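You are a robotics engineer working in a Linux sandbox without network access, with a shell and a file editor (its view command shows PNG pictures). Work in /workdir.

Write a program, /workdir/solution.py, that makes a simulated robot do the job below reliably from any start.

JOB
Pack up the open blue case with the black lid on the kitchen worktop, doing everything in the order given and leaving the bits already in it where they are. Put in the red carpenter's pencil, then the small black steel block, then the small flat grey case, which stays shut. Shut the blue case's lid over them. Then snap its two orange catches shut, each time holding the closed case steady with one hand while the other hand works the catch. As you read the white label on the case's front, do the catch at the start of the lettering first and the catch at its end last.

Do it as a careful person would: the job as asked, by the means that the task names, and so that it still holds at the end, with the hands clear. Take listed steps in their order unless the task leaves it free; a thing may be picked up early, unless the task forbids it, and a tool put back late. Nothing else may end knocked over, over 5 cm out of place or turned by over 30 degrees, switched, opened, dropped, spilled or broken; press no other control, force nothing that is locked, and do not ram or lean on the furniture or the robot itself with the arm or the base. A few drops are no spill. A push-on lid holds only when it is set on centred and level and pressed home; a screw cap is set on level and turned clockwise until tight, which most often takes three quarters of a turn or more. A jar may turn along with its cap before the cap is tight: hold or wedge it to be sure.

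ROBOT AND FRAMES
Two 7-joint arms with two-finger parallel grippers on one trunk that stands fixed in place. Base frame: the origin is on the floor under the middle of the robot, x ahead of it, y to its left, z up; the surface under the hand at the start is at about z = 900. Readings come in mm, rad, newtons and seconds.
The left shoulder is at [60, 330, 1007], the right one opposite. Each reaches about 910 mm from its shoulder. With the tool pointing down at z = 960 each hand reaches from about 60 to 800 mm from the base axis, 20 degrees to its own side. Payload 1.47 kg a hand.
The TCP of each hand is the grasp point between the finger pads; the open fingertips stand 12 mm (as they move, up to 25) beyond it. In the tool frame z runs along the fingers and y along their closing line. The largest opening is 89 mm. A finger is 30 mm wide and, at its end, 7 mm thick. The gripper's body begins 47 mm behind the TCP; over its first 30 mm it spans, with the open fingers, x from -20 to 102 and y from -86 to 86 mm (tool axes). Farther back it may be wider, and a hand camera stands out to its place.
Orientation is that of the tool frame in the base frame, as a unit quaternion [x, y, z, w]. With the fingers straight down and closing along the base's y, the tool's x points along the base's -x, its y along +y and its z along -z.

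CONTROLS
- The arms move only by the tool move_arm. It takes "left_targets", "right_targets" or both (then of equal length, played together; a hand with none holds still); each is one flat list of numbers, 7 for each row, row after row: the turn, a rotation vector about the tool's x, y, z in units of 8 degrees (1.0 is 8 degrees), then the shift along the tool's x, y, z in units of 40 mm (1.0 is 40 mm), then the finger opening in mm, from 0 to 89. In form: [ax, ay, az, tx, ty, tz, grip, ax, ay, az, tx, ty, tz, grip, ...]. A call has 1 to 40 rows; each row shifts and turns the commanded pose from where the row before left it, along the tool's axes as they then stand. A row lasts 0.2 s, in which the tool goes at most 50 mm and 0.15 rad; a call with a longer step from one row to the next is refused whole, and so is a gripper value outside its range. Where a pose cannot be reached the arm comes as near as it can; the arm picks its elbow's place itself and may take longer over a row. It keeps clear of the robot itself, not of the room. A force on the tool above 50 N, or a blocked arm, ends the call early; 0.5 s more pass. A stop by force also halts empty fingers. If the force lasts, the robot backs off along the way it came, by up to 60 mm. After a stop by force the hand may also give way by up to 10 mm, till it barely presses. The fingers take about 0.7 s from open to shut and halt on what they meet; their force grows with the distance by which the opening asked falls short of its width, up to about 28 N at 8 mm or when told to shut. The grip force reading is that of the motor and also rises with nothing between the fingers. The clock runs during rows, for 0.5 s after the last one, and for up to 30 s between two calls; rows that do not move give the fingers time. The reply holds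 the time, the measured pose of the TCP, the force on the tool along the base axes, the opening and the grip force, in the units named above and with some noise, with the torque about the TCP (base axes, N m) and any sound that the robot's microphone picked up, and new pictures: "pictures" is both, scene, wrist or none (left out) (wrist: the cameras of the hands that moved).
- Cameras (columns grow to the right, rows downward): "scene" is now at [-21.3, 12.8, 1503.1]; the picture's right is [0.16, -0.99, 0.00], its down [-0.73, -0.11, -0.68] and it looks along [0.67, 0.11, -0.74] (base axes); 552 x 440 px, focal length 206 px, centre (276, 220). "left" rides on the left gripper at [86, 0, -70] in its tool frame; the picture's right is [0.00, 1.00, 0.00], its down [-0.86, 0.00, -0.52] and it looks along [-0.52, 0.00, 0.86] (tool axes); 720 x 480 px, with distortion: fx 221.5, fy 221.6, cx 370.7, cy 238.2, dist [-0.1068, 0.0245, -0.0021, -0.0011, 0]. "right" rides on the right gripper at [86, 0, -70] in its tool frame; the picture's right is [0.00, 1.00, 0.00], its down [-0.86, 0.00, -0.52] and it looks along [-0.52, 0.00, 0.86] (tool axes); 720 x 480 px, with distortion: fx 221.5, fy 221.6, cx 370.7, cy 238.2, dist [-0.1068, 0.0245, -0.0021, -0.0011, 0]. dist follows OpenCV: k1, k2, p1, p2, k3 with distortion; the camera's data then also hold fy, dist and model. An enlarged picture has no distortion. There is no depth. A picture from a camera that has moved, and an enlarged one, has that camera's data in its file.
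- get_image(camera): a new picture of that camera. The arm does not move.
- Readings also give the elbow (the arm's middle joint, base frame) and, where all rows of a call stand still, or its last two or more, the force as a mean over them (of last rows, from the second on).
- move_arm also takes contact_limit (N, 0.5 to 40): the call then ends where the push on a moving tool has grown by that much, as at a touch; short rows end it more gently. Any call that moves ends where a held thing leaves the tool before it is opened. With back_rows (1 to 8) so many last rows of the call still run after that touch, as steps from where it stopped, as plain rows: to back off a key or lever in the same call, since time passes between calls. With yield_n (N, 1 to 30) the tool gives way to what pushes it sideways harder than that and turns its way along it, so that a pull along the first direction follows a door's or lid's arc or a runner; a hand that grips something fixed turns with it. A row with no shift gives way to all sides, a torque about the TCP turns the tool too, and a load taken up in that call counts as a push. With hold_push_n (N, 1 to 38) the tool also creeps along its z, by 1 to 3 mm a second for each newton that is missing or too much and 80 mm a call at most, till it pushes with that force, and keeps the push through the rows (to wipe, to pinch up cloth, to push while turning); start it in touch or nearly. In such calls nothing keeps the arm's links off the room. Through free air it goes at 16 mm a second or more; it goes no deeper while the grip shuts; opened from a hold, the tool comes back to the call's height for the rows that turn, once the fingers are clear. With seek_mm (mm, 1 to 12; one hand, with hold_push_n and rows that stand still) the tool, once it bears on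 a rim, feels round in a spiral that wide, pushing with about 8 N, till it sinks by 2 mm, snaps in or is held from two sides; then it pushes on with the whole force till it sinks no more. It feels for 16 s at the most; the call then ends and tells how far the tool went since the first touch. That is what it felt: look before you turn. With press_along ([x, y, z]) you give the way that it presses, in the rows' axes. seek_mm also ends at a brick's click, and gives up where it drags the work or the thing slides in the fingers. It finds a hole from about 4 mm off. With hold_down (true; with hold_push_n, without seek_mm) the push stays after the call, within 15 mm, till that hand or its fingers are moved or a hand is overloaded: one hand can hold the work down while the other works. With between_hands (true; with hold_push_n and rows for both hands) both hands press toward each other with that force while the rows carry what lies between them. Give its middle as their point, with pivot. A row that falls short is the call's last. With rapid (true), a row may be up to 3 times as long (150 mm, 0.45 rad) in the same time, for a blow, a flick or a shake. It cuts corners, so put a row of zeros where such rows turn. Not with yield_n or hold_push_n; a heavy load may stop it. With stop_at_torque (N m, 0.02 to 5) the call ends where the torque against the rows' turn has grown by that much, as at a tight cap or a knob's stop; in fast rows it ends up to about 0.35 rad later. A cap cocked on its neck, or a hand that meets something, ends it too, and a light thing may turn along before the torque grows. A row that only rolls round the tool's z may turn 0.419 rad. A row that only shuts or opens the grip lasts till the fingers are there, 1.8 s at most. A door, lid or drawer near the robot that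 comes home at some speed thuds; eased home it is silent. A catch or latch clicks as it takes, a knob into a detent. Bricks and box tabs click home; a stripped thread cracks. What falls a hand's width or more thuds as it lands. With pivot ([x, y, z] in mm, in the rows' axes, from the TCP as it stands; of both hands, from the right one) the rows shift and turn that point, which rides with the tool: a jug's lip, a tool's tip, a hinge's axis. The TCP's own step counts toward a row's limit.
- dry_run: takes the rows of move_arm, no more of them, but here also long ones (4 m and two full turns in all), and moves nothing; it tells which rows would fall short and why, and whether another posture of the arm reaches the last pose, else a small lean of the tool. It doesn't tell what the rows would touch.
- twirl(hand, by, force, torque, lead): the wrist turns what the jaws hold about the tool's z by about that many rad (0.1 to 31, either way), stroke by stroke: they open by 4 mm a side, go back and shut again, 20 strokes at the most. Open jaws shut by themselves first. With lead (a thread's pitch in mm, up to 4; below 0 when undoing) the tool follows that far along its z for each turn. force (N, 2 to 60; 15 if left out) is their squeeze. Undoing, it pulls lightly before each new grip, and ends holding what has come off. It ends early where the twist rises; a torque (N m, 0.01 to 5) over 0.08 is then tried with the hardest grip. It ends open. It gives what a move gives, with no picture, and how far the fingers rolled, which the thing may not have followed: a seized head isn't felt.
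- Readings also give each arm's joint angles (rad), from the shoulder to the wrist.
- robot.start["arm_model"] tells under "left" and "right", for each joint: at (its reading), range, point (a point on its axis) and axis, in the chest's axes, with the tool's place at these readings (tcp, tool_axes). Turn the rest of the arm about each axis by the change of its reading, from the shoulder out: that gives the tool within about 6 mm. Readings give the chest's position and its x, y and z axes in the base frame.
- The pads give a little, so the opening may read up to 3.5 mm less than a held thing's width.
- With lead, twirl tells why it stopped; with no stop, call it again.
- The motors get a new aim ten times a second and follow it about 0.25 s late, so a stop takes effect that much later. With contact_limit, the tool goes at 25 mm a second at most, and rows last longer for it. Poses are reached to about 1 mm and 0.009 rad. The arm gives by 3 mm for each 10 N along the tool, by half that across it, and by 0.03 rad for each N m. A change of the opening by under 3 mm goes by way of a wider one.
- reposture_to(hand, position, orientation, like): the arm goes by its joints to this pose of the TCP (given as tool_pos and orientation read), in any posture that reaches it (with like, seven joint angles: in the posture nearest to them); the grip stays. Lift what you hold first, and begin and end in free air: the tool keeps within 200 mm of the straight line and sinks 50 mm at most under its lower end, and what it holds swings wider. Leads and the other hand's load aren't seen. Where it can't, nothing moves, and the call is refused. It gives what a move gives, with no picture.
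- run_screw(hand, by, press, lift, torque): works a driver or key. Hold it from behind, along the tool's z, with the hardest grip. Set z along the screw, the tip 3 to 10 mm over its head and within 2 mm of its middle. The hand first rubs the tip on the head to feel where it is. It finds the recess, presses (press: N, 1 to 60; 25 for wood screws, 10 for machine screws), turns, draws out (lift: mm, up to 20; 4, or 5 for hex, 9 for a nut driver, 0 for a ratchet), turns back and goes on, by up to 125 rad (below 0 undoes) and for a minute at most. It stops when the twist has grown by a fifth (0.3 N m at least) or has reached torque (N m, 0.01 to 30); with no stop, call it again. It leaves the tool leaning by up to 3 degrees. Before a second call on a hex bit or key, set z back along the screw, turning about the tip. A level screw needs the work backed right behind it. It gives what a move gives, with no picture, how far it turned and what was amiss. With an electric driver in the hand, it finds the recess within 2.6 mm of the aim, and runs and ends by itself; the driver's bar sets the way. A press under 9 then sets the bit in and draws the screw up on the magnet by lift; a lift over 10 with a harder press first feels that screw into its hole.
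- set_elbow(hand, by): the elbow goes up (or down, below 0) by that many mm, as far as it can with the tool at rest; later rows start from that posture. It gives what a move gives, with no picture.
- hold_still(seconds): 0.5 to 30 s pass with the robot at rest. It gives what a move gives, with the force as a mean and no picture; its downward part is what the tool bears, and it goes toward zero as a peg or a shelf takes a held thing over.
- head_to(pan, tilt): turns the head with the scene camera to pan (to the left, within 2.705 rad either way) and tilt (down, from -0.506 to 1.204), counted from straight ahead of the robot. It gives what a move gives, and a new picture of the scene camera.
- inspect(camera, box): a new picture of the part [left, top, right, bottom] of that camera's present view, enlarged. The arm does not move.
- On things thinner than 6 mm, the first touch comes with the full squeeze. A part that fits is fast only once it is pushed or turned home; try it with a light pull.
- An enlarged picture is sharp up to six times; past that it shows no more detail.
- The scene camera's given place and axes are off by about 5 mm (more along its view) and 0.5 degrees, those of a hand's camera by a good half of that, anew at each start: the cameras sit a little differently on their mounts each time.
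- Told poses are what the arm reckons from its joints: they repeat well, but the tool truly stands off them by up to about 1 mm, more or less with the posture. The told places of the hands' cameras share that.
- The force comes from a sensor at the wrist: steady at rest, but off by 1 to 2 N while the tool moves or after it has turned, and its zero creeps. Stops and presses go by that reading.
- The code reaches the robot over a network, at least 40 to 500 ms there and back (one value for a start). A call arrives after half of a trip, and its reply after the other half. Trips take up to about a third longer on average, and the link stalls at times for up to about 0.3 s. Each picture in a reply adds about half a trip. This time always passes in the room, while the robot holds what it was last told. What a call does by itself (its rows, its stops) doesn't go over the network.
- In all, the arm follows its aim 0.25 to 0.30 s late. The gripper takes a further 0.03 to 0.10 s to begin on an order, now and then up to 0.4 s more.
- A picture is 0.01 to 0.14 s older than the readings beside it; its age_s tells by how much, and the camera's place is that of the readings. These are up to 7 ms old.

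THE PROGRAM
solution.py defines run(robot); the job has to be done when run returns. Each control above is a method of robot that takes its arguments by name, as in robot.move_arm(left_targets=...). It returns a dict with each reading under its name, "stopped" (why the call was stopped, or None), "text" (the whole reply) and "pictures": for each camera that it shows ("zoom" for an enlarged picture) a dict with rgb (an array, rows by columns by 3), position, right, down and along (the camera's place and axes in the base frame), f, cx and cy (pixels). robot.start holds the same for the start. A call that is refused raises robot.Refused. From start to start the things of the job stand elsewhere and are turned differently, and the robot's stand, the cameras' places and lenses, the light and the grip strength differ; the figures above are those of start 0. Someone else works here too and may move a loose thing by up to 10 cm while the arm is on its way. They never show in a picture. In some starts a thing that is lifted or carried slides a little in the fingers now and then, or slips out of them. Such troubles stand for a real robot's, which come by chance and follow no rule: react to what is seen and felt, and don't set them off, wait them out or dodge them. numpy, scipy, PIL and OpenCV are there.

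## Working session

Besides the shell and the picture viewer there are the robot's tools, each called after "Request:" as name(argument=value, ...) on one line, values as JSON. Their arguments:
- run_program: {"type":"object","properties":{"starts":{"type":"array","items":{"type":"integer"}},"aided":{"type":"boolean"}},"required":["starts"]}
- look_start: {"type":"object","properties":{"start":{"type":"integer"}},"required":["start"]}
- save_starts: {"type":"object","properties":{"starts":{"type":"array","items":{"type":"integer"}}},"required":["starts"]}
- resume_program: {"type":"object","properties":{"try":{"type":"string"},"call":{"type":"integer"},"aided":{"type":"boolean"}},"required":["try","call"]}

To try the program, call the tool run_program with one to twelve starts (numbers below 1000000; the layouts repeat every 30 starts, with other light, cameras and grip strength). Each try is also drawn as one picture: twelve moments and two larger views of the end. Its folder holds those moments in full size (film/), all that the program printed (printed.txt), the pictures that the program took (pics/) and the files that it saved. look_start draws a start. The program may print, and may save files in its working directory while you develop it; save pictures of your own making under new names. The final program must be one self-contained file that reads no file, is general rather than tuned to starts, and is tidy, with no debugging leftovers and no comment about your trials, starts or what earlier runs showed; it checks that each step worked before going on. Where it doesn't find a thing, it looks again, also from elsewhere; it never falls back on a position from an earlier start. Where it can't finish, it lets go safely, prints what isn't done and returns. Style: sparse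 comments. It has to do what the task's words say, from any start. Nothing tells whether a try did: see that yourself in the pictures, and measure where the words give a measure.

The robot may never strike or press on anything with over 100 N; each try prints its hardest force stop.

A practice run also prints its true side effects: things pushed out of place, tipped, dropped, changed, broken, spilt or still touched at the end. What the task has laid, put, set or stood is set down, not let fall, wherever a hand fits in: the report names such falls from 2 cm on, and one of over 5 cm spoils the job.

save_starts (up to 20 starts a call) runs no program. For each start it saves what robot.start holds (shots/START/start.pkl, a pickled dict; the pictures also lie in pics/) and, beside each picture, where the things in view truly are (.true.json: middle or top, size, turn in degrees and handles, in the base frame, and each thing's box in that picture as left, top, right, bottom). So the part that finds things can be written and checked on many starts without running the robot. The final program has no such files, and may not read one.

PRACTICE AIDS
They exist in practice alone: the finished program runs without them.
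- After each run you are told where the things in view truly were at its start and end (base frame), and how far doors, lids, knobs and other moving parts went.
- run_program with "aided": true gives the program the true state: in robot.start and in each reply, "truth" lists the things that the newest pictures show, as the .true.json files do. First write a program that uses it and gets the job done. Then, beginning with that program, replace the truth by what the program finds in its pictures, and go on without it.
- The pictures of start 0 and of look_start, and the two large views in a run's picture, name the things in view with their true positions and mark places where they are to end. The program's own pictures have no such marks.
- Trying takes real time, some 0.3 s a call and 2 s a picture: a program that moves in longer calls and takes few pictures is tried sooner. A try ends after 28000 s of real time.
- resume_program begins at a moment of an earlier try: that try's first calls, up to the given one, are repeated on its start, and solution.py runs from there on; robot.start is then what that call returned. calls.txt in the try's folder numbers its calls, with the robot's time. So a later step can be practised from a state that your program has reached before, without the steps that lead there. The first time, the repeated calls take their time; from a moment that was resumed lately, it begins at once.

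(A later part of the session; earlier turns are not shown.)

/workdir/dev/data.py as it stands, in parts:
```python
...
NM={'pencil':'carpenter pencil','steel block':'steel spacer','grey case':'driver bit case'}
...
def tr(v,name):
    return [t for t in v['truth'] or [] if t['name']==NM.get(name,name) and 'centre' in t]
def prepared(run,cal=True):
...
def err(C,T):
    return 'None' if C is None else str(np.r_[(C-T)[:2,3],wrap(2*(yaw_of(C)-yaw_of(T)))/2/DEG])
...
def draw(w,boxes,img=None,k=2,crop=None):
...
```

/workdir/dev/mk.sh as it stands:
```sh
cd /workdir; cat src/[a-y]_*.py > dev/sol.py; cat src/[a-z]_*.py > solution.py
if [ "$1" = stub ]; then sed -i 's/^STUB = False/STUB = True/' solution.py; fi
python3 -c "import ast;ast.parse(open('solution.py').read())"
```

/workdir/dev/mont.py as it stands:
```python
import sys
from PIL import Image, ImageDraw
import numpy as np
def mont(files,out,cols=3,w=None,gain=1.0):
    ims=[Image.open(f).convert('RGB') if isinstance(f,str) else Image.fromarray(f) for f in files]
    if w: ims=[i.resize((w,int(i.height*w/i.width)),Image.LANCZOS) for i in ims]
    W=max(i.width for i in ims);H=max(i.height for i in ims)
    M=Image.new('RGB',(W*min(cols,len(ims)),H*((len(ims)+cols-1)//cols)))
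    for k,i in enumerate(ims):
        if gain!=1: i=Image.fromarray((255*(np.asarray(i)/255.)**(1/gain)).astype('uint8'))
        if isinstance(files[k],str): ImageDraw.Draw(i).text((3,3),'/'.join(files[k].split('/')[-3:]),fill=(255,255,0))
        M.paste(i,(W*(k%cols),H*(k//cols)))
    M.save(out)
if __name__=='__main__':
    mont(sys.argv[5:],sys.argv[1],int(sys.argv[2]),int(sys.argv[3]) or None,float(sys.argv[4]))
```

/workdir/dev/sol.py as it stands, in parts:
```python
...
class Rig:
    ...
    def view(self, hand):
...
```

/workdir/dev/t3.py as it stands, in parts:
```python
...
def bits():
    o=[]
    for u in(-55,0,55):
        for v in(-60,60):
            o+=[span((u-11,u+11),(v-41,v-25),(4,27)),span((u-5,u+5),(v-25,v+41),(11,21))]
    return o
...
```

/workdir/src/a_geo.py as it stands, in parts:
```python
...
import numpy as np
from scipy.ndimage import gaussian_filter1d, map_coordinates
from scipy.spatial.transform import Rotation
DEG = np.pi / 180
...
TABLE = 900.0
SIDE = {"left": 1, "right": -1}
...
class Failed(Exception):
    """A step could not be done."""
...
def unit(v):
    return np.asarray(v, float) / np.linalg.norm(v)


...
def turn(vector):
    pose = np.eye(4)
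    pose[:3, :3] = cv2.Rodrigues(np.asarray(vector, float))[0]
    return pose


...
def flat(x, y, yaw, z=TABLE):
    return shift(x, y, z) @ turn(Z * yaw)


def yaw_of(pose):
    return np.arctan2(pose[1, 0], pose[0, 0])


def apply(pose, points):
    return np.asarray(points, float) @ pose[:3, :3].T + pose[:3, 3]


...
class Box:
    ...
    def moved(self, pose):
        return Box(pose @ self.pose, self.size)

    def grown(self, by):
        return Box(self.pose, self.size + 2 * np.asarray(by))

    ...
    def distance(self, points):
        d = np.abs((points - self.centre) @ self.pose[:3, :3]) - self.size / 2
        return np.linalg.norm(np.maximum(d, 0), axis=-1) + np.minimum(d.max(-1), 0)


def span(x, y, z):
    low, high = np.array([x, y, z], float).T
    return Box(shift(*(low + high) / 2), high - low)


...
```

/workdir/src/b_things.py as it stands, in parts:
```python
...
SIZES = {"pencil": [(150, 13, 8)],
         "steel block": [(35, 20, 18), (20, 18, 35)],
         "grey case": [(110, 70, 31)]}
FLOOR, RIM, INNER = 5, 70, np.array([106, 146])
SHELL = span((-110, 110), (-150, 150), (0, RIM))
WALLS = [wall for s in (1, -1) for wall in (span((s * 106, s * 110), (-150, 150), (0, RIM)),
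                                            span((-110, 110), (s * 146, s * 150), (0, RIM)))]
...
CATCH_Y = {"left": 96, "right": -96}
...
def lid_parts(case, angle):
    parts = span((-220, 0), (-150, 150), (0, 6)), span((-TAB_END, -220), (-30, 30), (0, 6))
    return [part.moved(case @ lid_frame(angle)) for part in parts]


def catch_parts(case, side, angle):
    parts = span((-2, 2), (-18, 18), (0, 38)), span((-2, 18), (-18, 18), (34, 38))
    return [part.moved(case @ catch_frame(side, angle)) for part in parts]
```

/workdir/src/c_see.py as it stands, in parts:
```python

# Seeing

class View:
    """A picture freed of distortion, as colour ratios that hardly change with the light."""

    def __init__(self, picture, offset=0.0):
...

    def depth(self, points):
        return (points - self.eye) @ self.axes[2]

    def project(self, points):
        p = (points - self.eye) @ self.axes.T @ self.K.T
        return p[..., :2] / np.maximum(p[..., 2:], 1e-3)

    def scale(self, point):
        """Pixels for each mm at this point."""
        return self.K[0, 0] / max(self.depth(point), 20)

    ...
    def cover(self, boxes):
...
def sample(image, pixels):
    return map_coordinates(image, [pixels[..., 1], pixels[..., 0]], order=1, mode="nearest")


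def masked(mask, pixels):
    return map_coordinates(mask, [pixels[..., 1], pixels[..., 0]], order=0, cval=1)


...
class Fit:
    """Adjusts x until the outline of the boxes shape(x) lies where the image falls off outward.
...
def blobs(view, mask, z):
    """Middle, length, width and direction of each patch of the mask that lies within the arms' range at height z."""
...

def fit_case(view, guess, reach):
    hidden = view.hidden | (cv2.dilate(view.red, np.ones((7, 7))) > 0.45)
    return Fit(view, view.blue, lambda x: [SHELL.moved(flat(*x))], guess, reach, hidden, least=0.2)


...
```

```bash
cd /workdir && python3 - <<'E'
p='src/c_see.py'; s=open(p).read()
i=s.index("def fit_case(")
s=s[:i]+'''def fit_case(view, guess, reach, shut):
    hidden = view.hidden | (cv2.dilate(view.red, np.ones((7, 7))) > ORANGE)
    image, body = (view.dark, SHUT_CASE) if shut else (view.blue, SHELL)
    return Fit(view, image, lambda x: [body.moved(flat(*x))], guess, reach, hidden, least=0.15)


def find_case(view, last, shut):
    """The pose of the blue case, or None."""
    if last is not None:
        fit = fit_case(view, [*last[:2, 3], yaw_of(last)], 10, shut)
        if fit.match > 0.75 and fit.seen > 0.3:
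            return flat(*fit.x)
    if shut:
        catches = [middle for middle, length, width, _ in blobs(view, view.red > ORANGE, TABLE + RIM)
                   if 30 < length < 90 and width > 15]
        guesses = [[*(a + b) / 2 + 125 * unit([b[1] - a[1], a[0] - b[0]]), np.arctan2(a[0] - b[0], b[1] - a[1])]
                   for a, b in itertools.permutations(catches, 2) if 150 < b[1] - a[1] < 220]
    else:
        mask = cv2.morphologyEx(((view.blue > 0.5) & ~view.hidden).astype(np.uint8), cv2.MORPH_OPEN, np.ones((3, 3)))
        guesses = [[*middle, yaw] for middle, length, width, _ in blobs(view, mask, TABLE + 55)
                   if length > 220 and width > 150 for yaw in (0, -0.3, 0.3)]
    fits = [fit_case(view, guess, 40, shut) for guess in guesses]
    if fits:
        fit = fit_case(view, max(fits, key=lambda f: f.match * f.seen).x, 8, shut)
        if fit.match > 0.7 and fit.seen > 0.5:
            return flat(*fit.x)
    return None


def catch_angle(view, case, side):
    orange, angles = view.red > ORANGE, np.arange(0, 81, 5) * DEG
    near = view.cover([span((-170, -80), (CATCH_Y[side] - 30, CATCH_Y[side] + 30), (45, 90)).moved(case)]) & ~view.hidden
    covers = [view.cover(catch_parts(case, side, angle)) for angle in angles]
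    overlap = [(cover & orange & near).sum() / (((cover | orange) & near).sum() + 1) for cover in covers]
    if max(overlap) < 0.4:
        raise Failed(f"the {side} catch was not seen")
    return angles[np.argmax(overlap)]


def find_bits(view, case):
    """Boxes, in the case's frame, round the heads and shanks of the bits."""
    half = INNER - 14
    grid = np.stack(np.meshgrid(*(np.arange(-h, h + 1.0) for h in half), [FLOOR + 11], indexing="ij"), -1)[:, :, 0]
    pixels = view.project(apply(case, grid))
    dark, blue = (sample(image, pixels) for image in (view.dark, view.blue))
    dark, blue = (image - cv2.resize(median_filter(image[::4, ::4], 13), image.shape[::-1]) for image in (dark, blue))
    heads = cv2.morphologyEx(((dark > 0.3) & ~masked(view.hidden, pixels)).astype(np.uint8), cv2.MORPH_OPEN, np.ones((5, 5)))
    _, _, stats, centres = cv2.connectedComponentsWithStats(heads)
    unlike_floor, yaws, boxes = np.minimum(np.hypot(dark, blue), 0.4), np.arange(0, 360, 2) * DEG, []
    for left, top, width, height, area in stats[1:]:
        if area > 120 and 12 < min(width, height):
            head = np.array([top + height / 2, left + width / 2]) - 0.5
            rays = np.array([apply(flat(*head, yaw), BIT[1].points(2))[:, 1::-1] for yaw in yaws])
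            pose = flat(*head - half, yaws[sample(unlike_floor, rays).mean(1).argmax()], FLOOR)
            boxes += [part.moved(pose) for part in BIT]
    return boxes


def fit_thing(view, name, size, guess, hidden, level):
    """A score from 0 to 1 for the named thing lying near the guessed x, y and yaw, and its box."""
    fit = Fit(view, view.shade(name, level), lambda x: [Box(flat(*x, level + size[2] / 2), size)], guess,
              4 + size[1] / 6, hidden, least=0.25 if name == "steel block" else 0.12)
    box = fit.boxes[0]
    if fit.match < 0.7 or fit.seen < 0.55:
        return 0, None
    inside = view.cover([box.grown(-2)]) & ~hidden
    around = view.cover([box.grown([20, 20, 0])]) & ~view.cover([box.grown([10, 10, 0])]) & ~hidden
    if not inside.any() or not around.any():
        return 0, None
    ground = np.median(view.log[around], 0)
    r, g, b = np.median(view.log[inside], 0) - ground
    clutter = np.percentile(np.abs(view.log[around] - ground).max(1), 75)
    box.info = np.round([fit.match, fit.seen, fit.contrast, r - g, g, b - g, clutter, np.std(view.dark[inside]), size[2], view.scale(box.centre)], 2)
    if name == "pencil":
        alike = r - g > 0.3 and g - b < 0.5 * (r - g)
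    else:
        alike = abs(r - b) < 0.45 and g < (-0.4 if name == "steel block" else -0.15)
    return alike * fit.match * fit.seen ** 0.5 * np.clip(fit.contrast, 0, 1) ** 0.25, box


def find_thing(view, name, hidden, level=TABLE):
    """The box of the named thing where it lies flat at this level, or None."""
    image = cv2.GaussianBlur(view.shade(name, level), (0, 0), 0.8)
    cuts = (0.4, 0.6) if name == "pencil" else np.arange(*np.percentile(image, [10, 99.99]), 0.1)
    fits, tried = [(0, None)], []
    for cut, size in itertools.product(cuts, SIZES[name]):
        for middle, length, width, yaw in blobs(view, (image > cut) & ~hidden, level + 0.7 * size[2]):
            slack = 10 + size[2] * np.linalg.norm(middle - view.eye[:2]) / (view.eye[2] - level)
            if not (0.55 * size[0] < length < 1.2 * size[0] + slack and 0.55 * size[1] < width < 1.1 * size[1] + slack):
                continue
            key = np.r_[middle, length, size[2], 20 * np.cos(2 * yaw), 20 * np.sin(2 * yaw)]
            if any(np.abs(key - other).max() < 6 for other in tried):
                continue
            tried.append(key)
            short = (size[0] - length) / 2
            starts = [(0, 0)] if name == "pencil" else [(0, 0), (0, 0.7), (0, -0.7), (0, np.pi / 2)]
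            for along, spin in starts + [(short, 0), (-short, 0)] * int(abs(short) > 5):
                guess = [*middle + along * np.array([np.cos(yaw), np.sin(yaw)]), yaw + spin]
                fits.append(fit_thing(view, name, size, guess, hidden, level))
    find_thing.fits = fits
    return max(fits, key=lambda fit: fit[0])[1]


def in_plain_view(view, box, hidden):
    points = box.points(10)
    return np.linalg.norm(box.centre - view.eye) < 300 and (view.depth(points) > 20).all() \\
        and masked(hidden, view.project(points)).mean() < 0.3
'''
s=s.replace('''    def depth(self, points):''','''    def shade(self, name, level):
        """The image in which the named thing stands out from the worktop or from the case's floor."""
        if name == "pencil":
            return self.red
        return -self.blue if name == "grey case" and level > TABLE else self.dark

    def depth(self, points):''')
s=s.replace("# Seeing\n","# Seeing\n\nORANGE = 0.45\n\n")
open(p,'w').write(s)
p='src/a_geo.py'; s=open(p).read()
s=s.replace("gaussian_filter1d, map_coordinates","gaussian_filter1d, map_coordinates, median_filter")
open(p,'w').write(s)
p='src/b_things.py'; s=open(p).read()
s=s.replace("SHELL = span((-110, 110), (-150, 150), (0, RIM))\n","SHELL = span((-110, 110), (-150, 150), (0, RIM - 4))\nSHUT_CASE = span((-110, 110), (-150, 150), (0, 78))\nBIT = span((-8, 8), (-11, 11), (0, 22)), span((8, 74), (-5, 5), (0, 12))\n")
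open(p,'w').write(s)
E
cd dev; sh mk.sh stub; cat > v3.py <<'E'
from data import *
import sys
for r in sys.argv[1:]:
  for v,w in prepared(r):
    C=v['C']; last=C@flat(2,-2,0.01,0)
    if v['w']=='survey.look_inside':
        c=find_case(w,last,False); B=find_bits(w,c)
        print(v['id'],err(c,C),[(*b.centre[:2].round().astype(int).tolist(),round(yaw_of(b.pose)/DEG)) for b in B[::2]])
    if not v['lid']:
        f=fit_case(w,[*last[:2,3],yaw_of(last)],10,True); o=[]
        for s in SIDE:
            try: o.append(round(catch_angle(w,C,s)/DEG))
            except Failed: o.append(None)
        print(v['id'],v['w'],err(flat(*f.x),C),f'{f.match:.2f} {f.seen:.2f} {f.contrast:.2f}',err(find_case(w,None,True),C),o,[t['now'] for s in SIDE for t in tr(v,s+' case catch')])
E
python3 v3.py ../runs/009* ../runs/010*
cat > v4.py <<'E'
from data import *
import sys
rows=[]
for r in sys.argv[1:]:
    for v,w in prepared(r):
        if not v['lid'] or v['held']: continue
        C=v['C']
        hid=w.hidden|w.cover([b.grown(3) for b in [SHELL.moved(C)]+lid_parts(C,95*DEG)+catch_parts(C,'left',.78)+catch_parts(C,'right',.78)])
        for n in NM:
            if n in v['packed']: continue
            find_thing(w,n,hid); t=tr(v,n); seen=[]
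            for sc,b in sorted(find_thing.fits,key=lambda f:-f[0]):
                if b is None or any(np.linalg.norm(b.centre-c)<25 for c in seen): continue
                seen.append(b.centre)
                ok=bool(t) and np.linalg.norm(b.centre[:2]-t[0]['centre'][:2])<25
                if ok or sc>0: rows.append((n,ok,v['id'],v['w'],sc,b.centre,b.info))
pickle.dump(rows,open('rows.pkl','wb'))
np.set_printoptions(precision=2)
print('match seen contrast r-g g b-g clutter std h scale')
for n in NM:
    A=np.array([r[6] for r in rows if r[0]==n and r[1]])
    print(n,len(A));print(np.percentile(A,[0,10,50,90,100],axis=0))
    for r in rows:
        if r[0]==n and (not r[1] and r[6][6]<0.3 or r[1] and r[4]==0): print('  ',r[1],r[2],r[3],round(r[4],2),r[5].round(),r[6])
E
python3 v4.py ../runs/009* ../runs/010*
```

```text
009_start0/010_left [ 0.5 -0.1  0.1] [(-54, 26, 92), (-52, -93, 92), (0, 26, 92)]
010_start15/010_left [ 1.3  0.1 -0. ] [(-58, -91, 88), (-53, 24, 96), (-1, 22, 92)]
010_start16/010_left [ 2.8 -0.4  0. ] [(-52, 25, 94)]
010_start2/010_left [ 1.5  1.  -0.6] [(-53, 26, 92), (0, 24, 92), (48, 32, 88)]
010_start2/104_right shut_lid [ 3.9 -0.4 -0.2] 0.80 0.84 0.69 [ 3.9 -0.4 -0.2] [50, 50] [45.1, 45.1]
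010_start2/105_left shut_lid [ 2.2 -2.9 -0.3] 0.89 0.90 0.48 None [None, None] [45.1, 45.1]
010_start2/109_right shut_lid [ 3.2 -0.6 -0.2] 0.85 0.66 0.68 [ 3.2 -0.6 -0.2] [50, 50] [45.1, 45.1]
010_start2/111_right snap [ 1.6  0.2 -0.3] 0.94 0.53 0.70 None [None, None] [45.1, 45.1]
010_start2/117_left snap [ 2.5 -1.  -0.9] 0.67 0.52 0.42 None [45, 50] [45.1, 45.1]
010_start2/119_left snap [ 1.6 -0.5 -0.8] 0.59 0.36 0.23 None [50, 55] [45.1, 45.1]
010_start2/127_left snap [ 1.7 -0.6 -1. ] 0.69 0.53 0.32 None [5, 55] [0.1, 45.2]
010_start2/132_left snap [-0.3 -0.  -0.5] 0.94 0.51 0.70 None [None, None] [0.0, 45.2]
010_start2/138_right snap [2.1 1.2 0.4] 0.64 0.48 0.47 None [5, 55] [0.0, 45.2]
010_start2/140_right snap [-5.9  4.5  3.2] 0.80 0.40 0.40 None [0, 55] [0.0, 45.2]
010_start2/148_right snap [2.4 1.  0.2] 0.62 0.48 0.41 None [0, 5] [-0.0, 0.1]
010_start23/010_left [-0.4 -0.8 -0.9] [(-56, -92, 94), (-52, 30, 96), (48, 24, 88)]
010_start28/011_left [-0.9  0.6 -0.4] [(-56, -93, 86), (-52, 24, 96), (0, 24, 92), (48, 30, 88)]
010_start9/010_left [ 0.3  0.9 -0. ] [(-48, 24, 100), (4, 24, 98)]
010_start9/104_right shut_lid [-3.   1.3  0.2] 0.49 0.87 0.64 None [55, 55] [45.1, 45.1]
010_start9/105_left shut_lid [ 0.2 -4.6 -0. ] 0.71 0.91 0.43 None [None, None] [45.1, 45.1]
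010_start9/109_right shut_lid [ 3.5 -0.1 -1.1] 0.62 0.66 0.63 None [55, 55] [45.1, 45.1]
010_start9/111_right snap [0.6 1.3 0.1] 0.97 0.51 0.71 None [None, None] [45.1, 45.1]
010_start9/117_left snap [ 4.  -0.3 -1. ] 0.59 0.54 0.41 None [50, 55] [45.1, 45.1]
010_start9/119_left snap [ 5.7 -2.1 -1.8] 0.65 0.39 0.36 None [55, 55] [45.1, 45.1]
010_start9/127_left snap [ 3.3 -0.2 -0.5] 0.57 0.53 0.37 None [5, 50] [0.1, 45.2]
010_start9/132_left snap [-0.3 -0.3  0.1] 0.94 0.53 0.72 None [None, 60] [0.0, 45.2]
010_start9/138_right snap [-3.4  2.2  2.6] 0.58 0.57 0.49 None [5, 55] [0.0, 45.2]
010_start9/140_right snap [10.2  0.4 -1.7] 0.50 0.42 0.20 None [5, 55] [0.0, 45.2]
010_start9/148_right snap [-2.9  1.7  2.4] 0.57 0.56 0.48 None [5, 5] [0.0, 0.1]
match seen contrast r-g g b-g clutter std h scale
pencil 25
[[ 0.74  0.71  0.44  0.46 -0.96 -0.1   0.04  0.04  8.    0.31]
 [ 0.94  1.    0.55  0.62 -0.94 -0.1   0.06  0.07  8.    0.37]
 [ 0.99  1.    0.67  0.75 -0.83 -0.06  0.11  0.11  8.    0.63]
 [ 1.    1.    0.73  0.9  -0.67 -0.02  0.17  0.15  8.    1.18]
 [ 1.    1.    0.76  0.94 -0.48  0.05  0.28  0.23  8.    1.19]]
   False 009_start0/005_left survey 0.57 [324. 367. 904.] [ 0.73  0.96  0.42  0.47 -0.5   0.04  0.1   0.23  8.    0.64]
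   False 010_start15/001_left survey 0.56 [574. 205. 904.] [ 0.74  0.72  0.65  0.57 -0.65 -0.06  0.09  0.25  8.    0.37]
steel block 37
[[ 0.8   0.55  0.52 -0.07 -1.4  -0.04  0.04  0.06 18.    0.37]
 [ 0.84  0.8   0.65 -0.04 -1.33 -0.    0.05  0.12 18.    0.39]
 [ 0.96  1.    0.88 -0.02 -1.1   0.03  0.08  0.21 18.    0.64]
 [ 1.    1.    1.03  0.   -0.92  0.07  0.15  0.31 18.    1.19]
 [ 1.    1.    1.21  0.01 -0.81  0.08  0.2   0.35 35.    1.29]]
   False 010_start15/005_left survey 0.72 [542. 543. 909.] [ 0.84  1.    0.54 -0.02 -0.59  0.02  0.21  0.25 18.    0.64]
   False 010_start16/002_right survey 0.46 [ 909. -673.  909.] [ 0.73  0.61  0.41  0.   -0.4  -0.05  0.15  0.07 18.    0.29]
   False 010_start2/001_left survey 0.8 [ 260. -158.  909.] [ 0.81  1.    0.96 -0.06 -1.26  0.12  0.26  0.41 18.    0.5 ]
   False 010_start2/001_left survey 0.75 [264. 355. 918.] [ 0.88  1.    0.52 -0.02 -0.48  0.    0.23  0.09 35.    0.5 ]
   False 010_start2/001_left survey 0.59 [ 568. -158.  909.] [ 0.71  1.    0.48 -0.07 -0.65  0.06  0.26  0.15 18.    0.37]
   False 010_start23/001_left survey 0.82 [ 249. -102.  918.] [ 0.82  1.    1.   -0.05 -1.22  0.01  0.26  0.25 35.    0.5 ]
   False 010_start23/002_right survey 0.53 [ 922. -651.  918.] [ 0.9   0.56  0.4   0.02 -0.52 -0.06  0.22  0.11 35.    0.29]
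   False 010_start23/002_right survey 0.47 [ 954. -676.  909.] [ 0.78  0.56  0.44  0.03 -0.49 -0.05  0.13  0.17 18.    0.28]
   False 010_start23/010_left survey.look_inside 0.56 [252. 297. 909.] [ 0.76  0.55  1.59 -0.06 -1.73  0.04  0.1   0.21 18.    0.87]
   False 010_start23/036_left put.look_inside 0.64 [253. 294. 909.] [ 0.85  0.57  1.59 -0.05 -1.76  0.03  0.1   0.16 18.    0.86]
   False 010_start28/001_left survey 0.88 [ 314. -206.  909.] [ 0.88  1.    1.23 -0.03 -1.3   0.05  0.26  0.19 18.    0.49]
   False 010_start28/001_left survey 0.86 [568. 490. 909.] [ 0.96  1.    0.65  0.05 -0.46 -0.01  0.08  0.15 18.    0.38]
   False 010_start28/002_right survey 0.76 [ 320. -364.  909.] [ 0.91  1.    0.5   0.13 -0.49 -0.09  0.29  0.16 18.    0.46]
   False 010_start28/005_left survey 0.67 [601. 574. 909.] [ 0.8   1.    0.51  0.05 -0.41  0.01  0.11  0.18 18.    0.65]
   False 010_start28/008_right survey 0.61 [ 355. -304.  909.] [ 0.72  0.82  0.78  0.02 -1.    0.    0.28  0.6  18.    0.64]
   False 010_start9/002_right survey 0.84 [ 291. -340.  918.] [ 0.84  1.    1.07 -0.06 -1.02  0.11  0.23  0.24 35.    0.5 ]
   False 010_start9/002_right survey 0.67 [334. 353. 909.] [ 0.84  1.    0.39 -0.03 -0.45  0.02  0.27  0.14 18.    0.47]
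   False 010_start9/005_left survey 0.69 [599. 541. 909.] [ 0.8   1.    0.57  0.02 -0.44  0.01  0.16  0.3  18.    0.64]
grey case 41
[[ 0.73  0.56  0.24 -0.08 -0.71  0.08  0.08  0.07 31.    0.34]
 [ 0.81  0.65  0.32 -0.08 -0.7   0.1   0.1   0.08 31.    0.36]
 [ 0.9   1.    0.46 -0.07 -0.63  0.1   0.15  0.15 31.    0.87]
 [ 0.98  1.    0.54 -0.06 -0.54  0.11  0.21  0.29 31.    1.22]
 [ 1.    1.    0.58 -0.06 -0.42  0.12  0.32  0.38 31.    2.17]]
   False 010_start23/036_left put.look_inside 0.65 [ 227. -150.  916.] [ 0.84  0.6   1.21 -0.02 -1.27  0.03  0.13  0.41 31.    0.89]
```

```bash
cd /workdir/dev && python3 - <<'E'
from data import *
ims=[];small=[]
for r in sorted(glob.glob('../runs/009*')+glob.glob('../runs/010*')):
  for v,w in prepared(r):
    C=v['C']
    if v['w']=='survey.look_inside':
        c=find_case(w,C,False); half=INNER-14
        grid = np.stack(np.meshgrid(*(np.arange(-h, h + 1.0) for h in half), [FLOOR + 11], indexing="ij"), -1)[:, :, 0]
        px=w.project(apply(c,grid))
        o=[]
        for im in (w.log[...,2],w.blue):
            a=sample(im,px); a=a-cv2.resize(median_filter(a[::4, ::4], 13), a.shape[::-1]); o.append(np.clip(128+a*150,0,255))
        small.append(np.vstack(o))
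    if v['id'] in('010_start2/127_left','010_start9/109_right'):
        ims+=[draw(w,[SHUT_CASE.moved(C)]+[p for s in SIDE for p in catch_parts(C,s,v['catches'][s])],k=3,crop=(240,130,700,300))]
top=np.dstack([np.hstack(small[:5]).astype(np.uint8)]*3)
mont([top]+ims,'m.png',1)
E
```

```text
(no output)
```

View /workdir/dev/m.png

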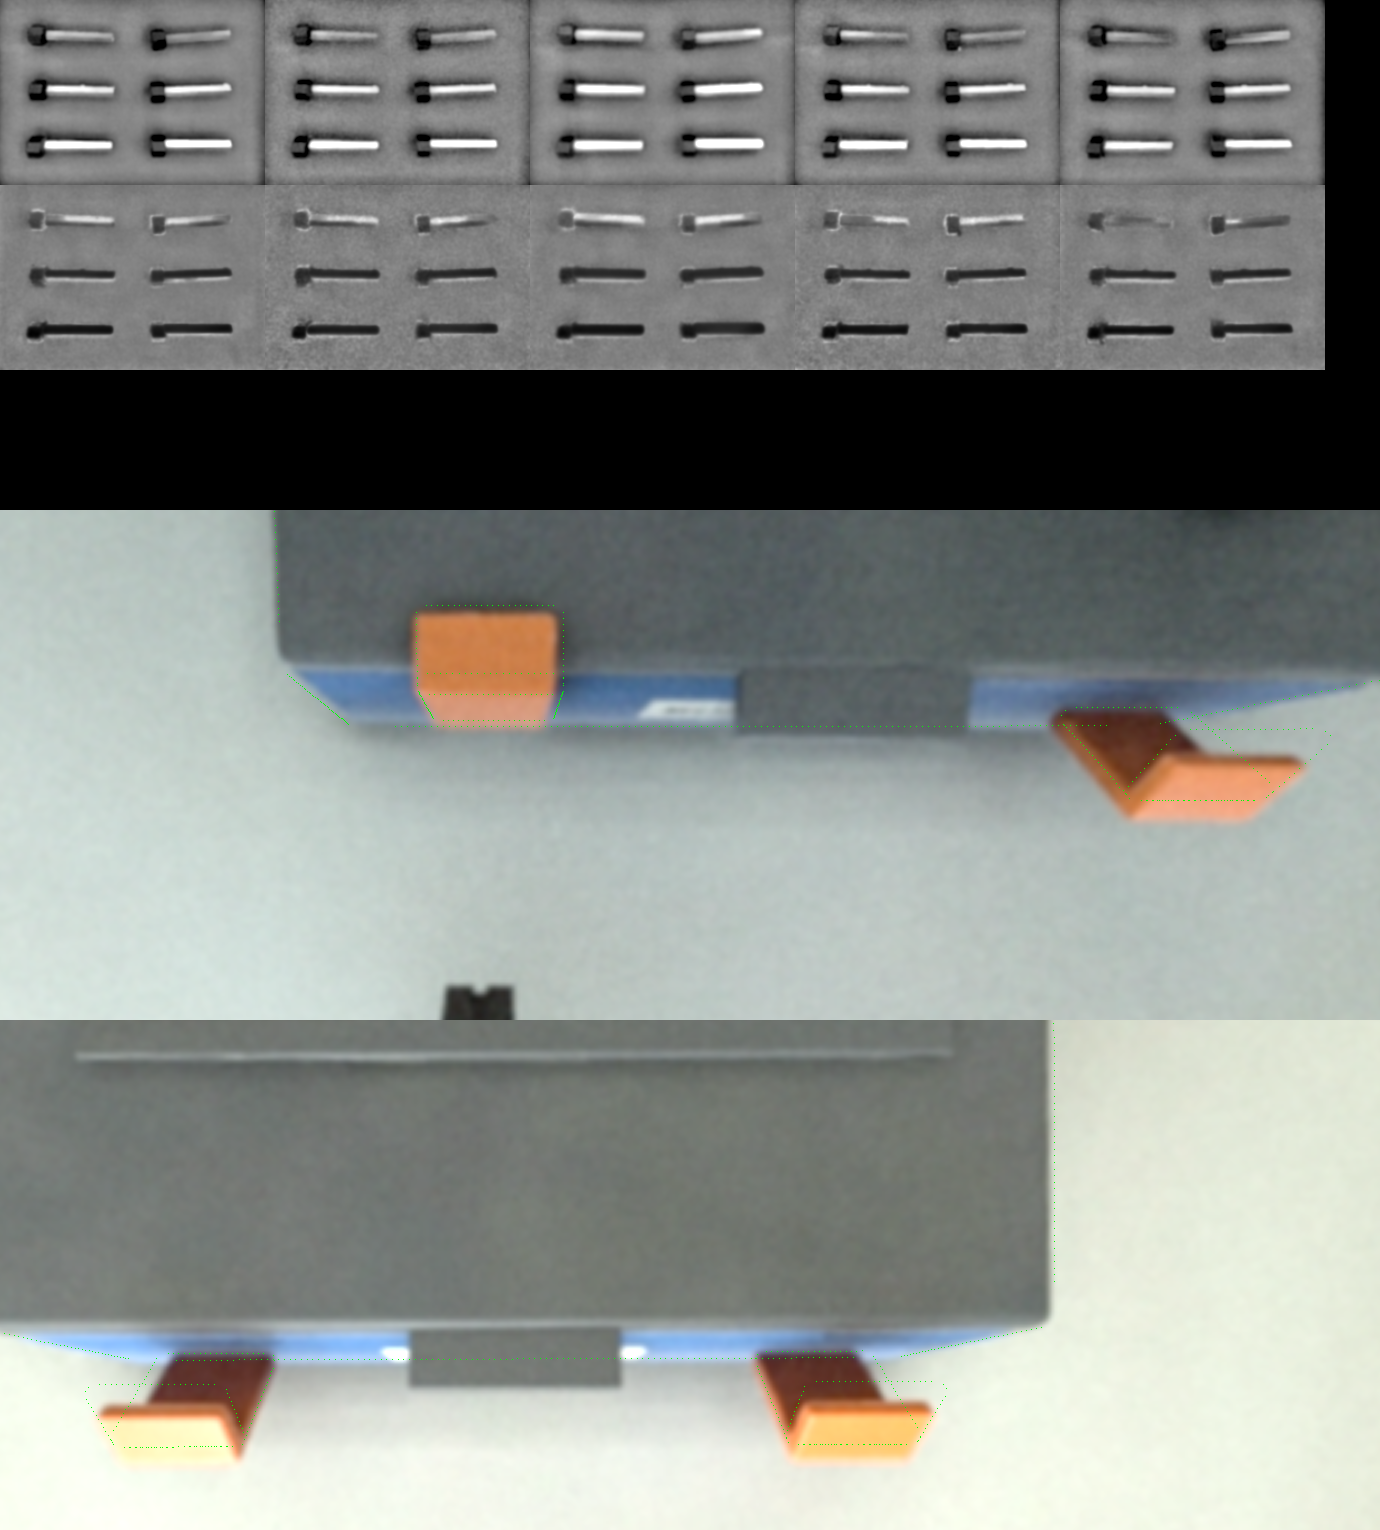

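```bash
cd /workdir && python3 - <<'E'
p='src/c_see.py'; s=open(p).read()
i=s.index("def find_bits("); j=s.index("def fit_thing(")
s=s[:i]+'''def find_bits(view, case):
    """Boxes, in the case's frame, round the dark heads and the bright shanks of the bits."""
    half = INNER - 14
    grid = np.stack(np.meshgrid(*(np.arange(-h, h + 1.0) for h in half), [FLOOR + 11], indexing="ij"), -1)[:, :, 0]
    image = sample(view.log[..., 2], view.project(apply(case, grid)))
    image = np.clip(image - cv2.resize(median_filter(image[::4, ::4], 13), image.shape[::-1]), -0.4, 0.4)
    dark = cv2.GaussianBlur(np.maximum(-image, 0), (0, 0), 5)
    yaws, boxes = np.arange(0, 360, 2) * DEG, []
    for head in np.argwhere((dark > 0.22) & (dark == cv2.dilate(dark, np.ones((41, 41))))):
        rays = np.array([apply(flat(*head, yaw), BIT[1].grown([0, -2, 0]).points(2))[:, 1::-1] for yaw in yaws])
        pose = flat(*head - half, yaws[sample(image, rays).mean(1).argmax()], FLOOR)
        boxes += [part.moved(pose) for part in BIT]
        boxes[-1].info = dark[tuple(head)]
    return boxes


'''+s[j:]
s=s.replace("(view.dark, SHUT_CASE) if shut","(view.dark + 1.5 * view.blue, SHUT_CASE) if shut")
s=s.replace('''    if name == "pencil":
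        alike = r - g > 0.3 and g - b < 0.5 * (r - g)
    else:
        alike = abs(r - b) < 0.45 and g < (-0.4 if name == "steel block" else -0.15)
    return alike * fit.match * fit.seen ** 0.5 * np.clip(fit.contrast, 0, 1) ** 0.25, box
''','''    alike = {"pencil": r - g > 0.3 and g - b < 0.5 * (r - g),
             "steel block": b < -0.6 and clutter < 0.3,
             "grey case": -1.0 < g < -0.2 and b - r > 0.04 and clutter < 0.45}[name]
    return alike * fit.match * fit.seen ** 0.5 * np.clip(fit.contrast, 0, 1) ** 0.25 / (1 + clutter), box
''')
open(p,'w').write(s)
p='src/b_things.py'; s=open(p).read()
s=s.replace("span((-2, 2), (-18, 18), (0, 38)), span((-2, 18), (-18, 18), (34, 38))","span((-4, 0), (-18, 18), (0, 38)), span((-4, 15), (-18, 18), (34, 38))")
open(p,'w').write(s)
E
cd dev; sh mk.sh stub; sed -i 's/for b in B\[::2\]\])/for b in B[::2]],round(float(min(b.info for b in B[1::2])),2))/' v3.py; python3 v3.py ../runs/009* ../runs/010* | cut -c5-170
```

```text
start0/010_left [ 0.5 -0.1  0.1] [(-92, 132, -32), (-56, -95, 90), (-54, 24, 92), (-2, -95, 90), (0, 22, 94), (47, 23, 84), (48, -96, 84), (92, -132, 162), (92, 132, 
start15/010_left [ 1.3  0.1 -0. ] [(-92, 132, -56), (-56, -95, 90), (-53, 24, 94), (-1, -94, 92), (-1, 22, 94), (47, 22, 86), (50, -96, 86), (92, 132, -126)] 0.24
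start16/010_left [ 2.8 -0.4  0. ] [(-52, -93, 96), (-50, 23, 98), (0, -95, 92), (0, 21, 94), (47, 23, 86), (48, -96, 84), (92, 132, -128)] 0.29
start2/010_left [ 1.5  1.  -0.6] [(-92, 132, -32), (-53, -94, 108), (-52, 24, -44), (-1, -94, 92), (0, 22, 94), (46, -94, 82), (48, 21, 86), (92, -132, 160), (92, 132
start2/104_right shut_lid [ 3.9 -0.4 -0.2] 0.93 0.84 0.75 [ 4.  -0.4 -0.2] [45, 45] [45.1, 45.1]
start2/105_left shut_lid [ 2.3 -3.2 -0.3] 0.90 0.90 0.55 None [None, None] [45.1, 45.1]
start2/109_right shut_lid [ 3.5 -0.6 -0.2] 0.86 0.66 0.76 [ 3.5 -0.6 -0.2] [45, 45] [45.1, 45.1]
start2/111_right snap [ 1.6  0.3 -0.3] 0.95 0.53 0.73 None [None, None] [45.1, 45.1]
start2/117_left snap [ 2.6 -1.  -1. ] 0.72 0.52 0.68 [ 2.6 -1.  -0.9] [45, 50] [45.1, 45.1]
start2/119_left snap [ 1.6 -0.6 -0.8] 0.69 0.36 0.63 None [45, 45] [45.1, 45.1]
start2/127_left snap [ 1.8 -0.6 -1. ] 0.70 0.53 0.68 None [0, 50] [0.1, 45.2]
start2/132_left snap [-0.2 -0.  -0.6] 0.96 0.51 0.79 None [None, 60] [0.0, 45.2]
start2/138_right snap [2.7 1.  0.3] 0.69 0.48 0.63 None [0, 50] [0.0, 45.2]
start2/140_right snap [-5.7  4.4  3.1] 0.79 0.40 0.54 None [0, 50] [0.0, 45.2]
start2/148_right snap [3.2 0.8 0.1] 0.70 0.48 0.62 None [0, 0] [-0.0, 0.1]
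start23/010_left [-0.4 -0.8 -0.9] [(-92, 132, -56), (-55, -95, -24), (-53, 24, 94), (-1, -94, 90), (-1, 22, 92), (50, 22, 88), (55, -97, 92), (92, 132, -126)] 0.26
start28/011_left [-0.9  0.6 -0.4] [(-92, 132, -54), (-56, -95, 88), (-52, 23, 94), (0, -94, 92), (0, 22, 92), (25, 132, -64), (52, 24, 90), (55, -96, 92), (92, -132, 
start9/010_left [ 0.3  0.9 -0. ] [(-92, 132, -56), (-56, -95, 90), (-51, 23, 96), (-3, -94, 88), (1, 21, 94), (53, 24, 92), (54, -97, 90), (92, 132, -128)] 0.25
start9/104_right shut_lid [-2.1  1.3  0.2] 0.71 0.87 0.73 [-2.1  1.3  0.2] [50, 50] [45.1, 45.1]
start9/105_left shut_lid [ 0.3 -4.9  0. ] 0.73 0.91 0.44 None [None, None] [45.1, 45.1]
start9/109_right shut_lid [0.8 0.5 0.1] 0.77 0.67 0.78 None [50, 50] [45.1, 45.1]
start9/111_right snap [0.7 1.4 0. ] 0.99 0.51 0.76 None [None, None] [45.1, 45.1]
start9/117_left snap [ 2.2 -0.1 -0.3] 0.71 0.54 0.70 [ 2.2 -0.  -0.3] [50, 50] [45.1, 45.1]
start9/119_left snap [ 1.1 -0.7  0. ] 0.68 0.37 0.70 None [50, 50] [45.1, 45.1]
start9/127_left snap [ 2.5 -0.1 -0.2] 0.72 0.54 0.68 [ 2.6 -0.1 -0.2] [0, 50] [0.1, 45.2]
start9/132_left snap [-0.4 -0.3  0.1] 0.93 0.53 0.77 None [None, 55] [0.0, 45.2]
start9/138_right snap [1.  1.6 0.2] 0.61 0.48 0.61 None [0, 50] [0.0, 45.2]
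start9/140_right snap [ 5.4 -0.7 -2.3] 0.78 0.39 0.67 None [0, 55] [0.0, 45.2]
start9/148_right snap [0.7 1.2 0.3] 0.60 0.48 0.60 None [0, 0] [0.0, 0.1]
```

```bash
cd /workdir && python3 - <<'E'
p='src/c_see.py'; s=open(p).read()
i=s.index("    dark = cv2.GaussianBlur(np.maximum(-image"); j=s.index("def fit_thing(")
s=s[:i]+'''    patch = grid[half[0] - 45:half[0] + 46, half[1] - 45:half[1] + 46] * [1, 1, 0] + 6 * Z
    yaws, scores, boxes = np.arange(0, 360, 3) * DEG, [], []
    for yaw in yaws:
        head, shank = (part.moved(turn(Z * yaw)).distance(patch) for part in BIT)
        pattern = np.select([head < 0, shank < -1, (shank > 1) & (shank < 6)], [-1, 1, -0.4])
        scores.append(cv2.filter2D(image, -1, pattern / np.abs(pattern).sum(), borderType=cv2.BORDER_CONSTANT))
    best, turns = np.max(scores, 0), np.argmax(scores, 0)
    while best.max() > 0.14:
        cell = np.unravel_index(best.argmax(), best.shape)
        pose = flat(*grid[cell][:2], yaws[turns[cell]], FLOOR)
        boxes += [part.moved(pose) for part in BIT]
        boxes[-1].info = best.max()
        best[Box(pose, (160, 50, 50)).distance(grid) < 0] = 0
    boxes[-2].info = best.max()
    return boxes


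'''+s[j:]
open(p,'w').write(s)
p='src/b_things.py'; s=open(p).read()
s=s.replace("span((-8, 8), (-11, 11), (0, 22)), span((8, 74), (-5, 5), (0, 12))","span((-41, -25), (-11, 11), (0, 22)), span((-25, 41), (-5, 5), (0, 12))")
open(p,'w').write(s)
E
cd dev; sh mk.sh stub; sed -i 's/for b in B\[1::2\])),2))/for b in B[1::2])),2),round(float(B[-2].info),2))/' v3.py; time python3 v3.py ../runs/009* ../runs/010* | grep '(' | cut -c5-190
```

```text
start0/010_left [ 0.5 -0.1  0.1] [(53, -96, 90), (51, 24, 90), (-2, -94, 90), (0, 24, 93), (-57, -94, 90), (-54, 25, 93), (-50, 23, -45)] 0.14 0.13
start15/010_left [ 1.3  0.1 -0. ] [(53, -96, 90), (51, 24, 90), (-3, -94, 90), (-1, 24, 93), (-57, -94, 90), (-54, 25, 93)] 0.25 0.13
start16/010_left [ 2.8 -0.4  0. ] [(-3, -94, 90), (51, 23, 90), (53, -97, 90), (-1, 24, 93), (-58, -95, 90), (-53, 25, 96)] 0.31 0.12
start2/010_left [ 1.5  1.  -0.6] [(53, -96, 90), (51, 23, 90), (-3, -94, 90), (-1, 23, 93), (-57, -95, 90), (-54, 25, 93)] 0.19 0.13
start23/010_left [-0.4 -0.8 -0.9] [(-2, -93, 90), (53, -96, 90), (51, 24, 90), (0, 23, 93), (-51, 25, 96), (-55, -95, 90)] 0.2 0.13
start28/011_left [-0.9  0.6 -0.4] [(53, -95, 90), (52, 24, 90), (-1, -93, 90), (0, 24, 93), (-52, 25, 93), (-55, -94, 90), (-49, 25, -45)] 0.14 0.13
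start9/010_left [ 0.3  0.9 -0. ] [(-2, -94, 90), (53, -96, 90), (52, 24, 90), (0, 23, 93), (-53, 24, 93), (-56, -95, 90)] 0.31 0.13
real	0m10.628s
user	0m10.922s
sys	0m0.400s
```

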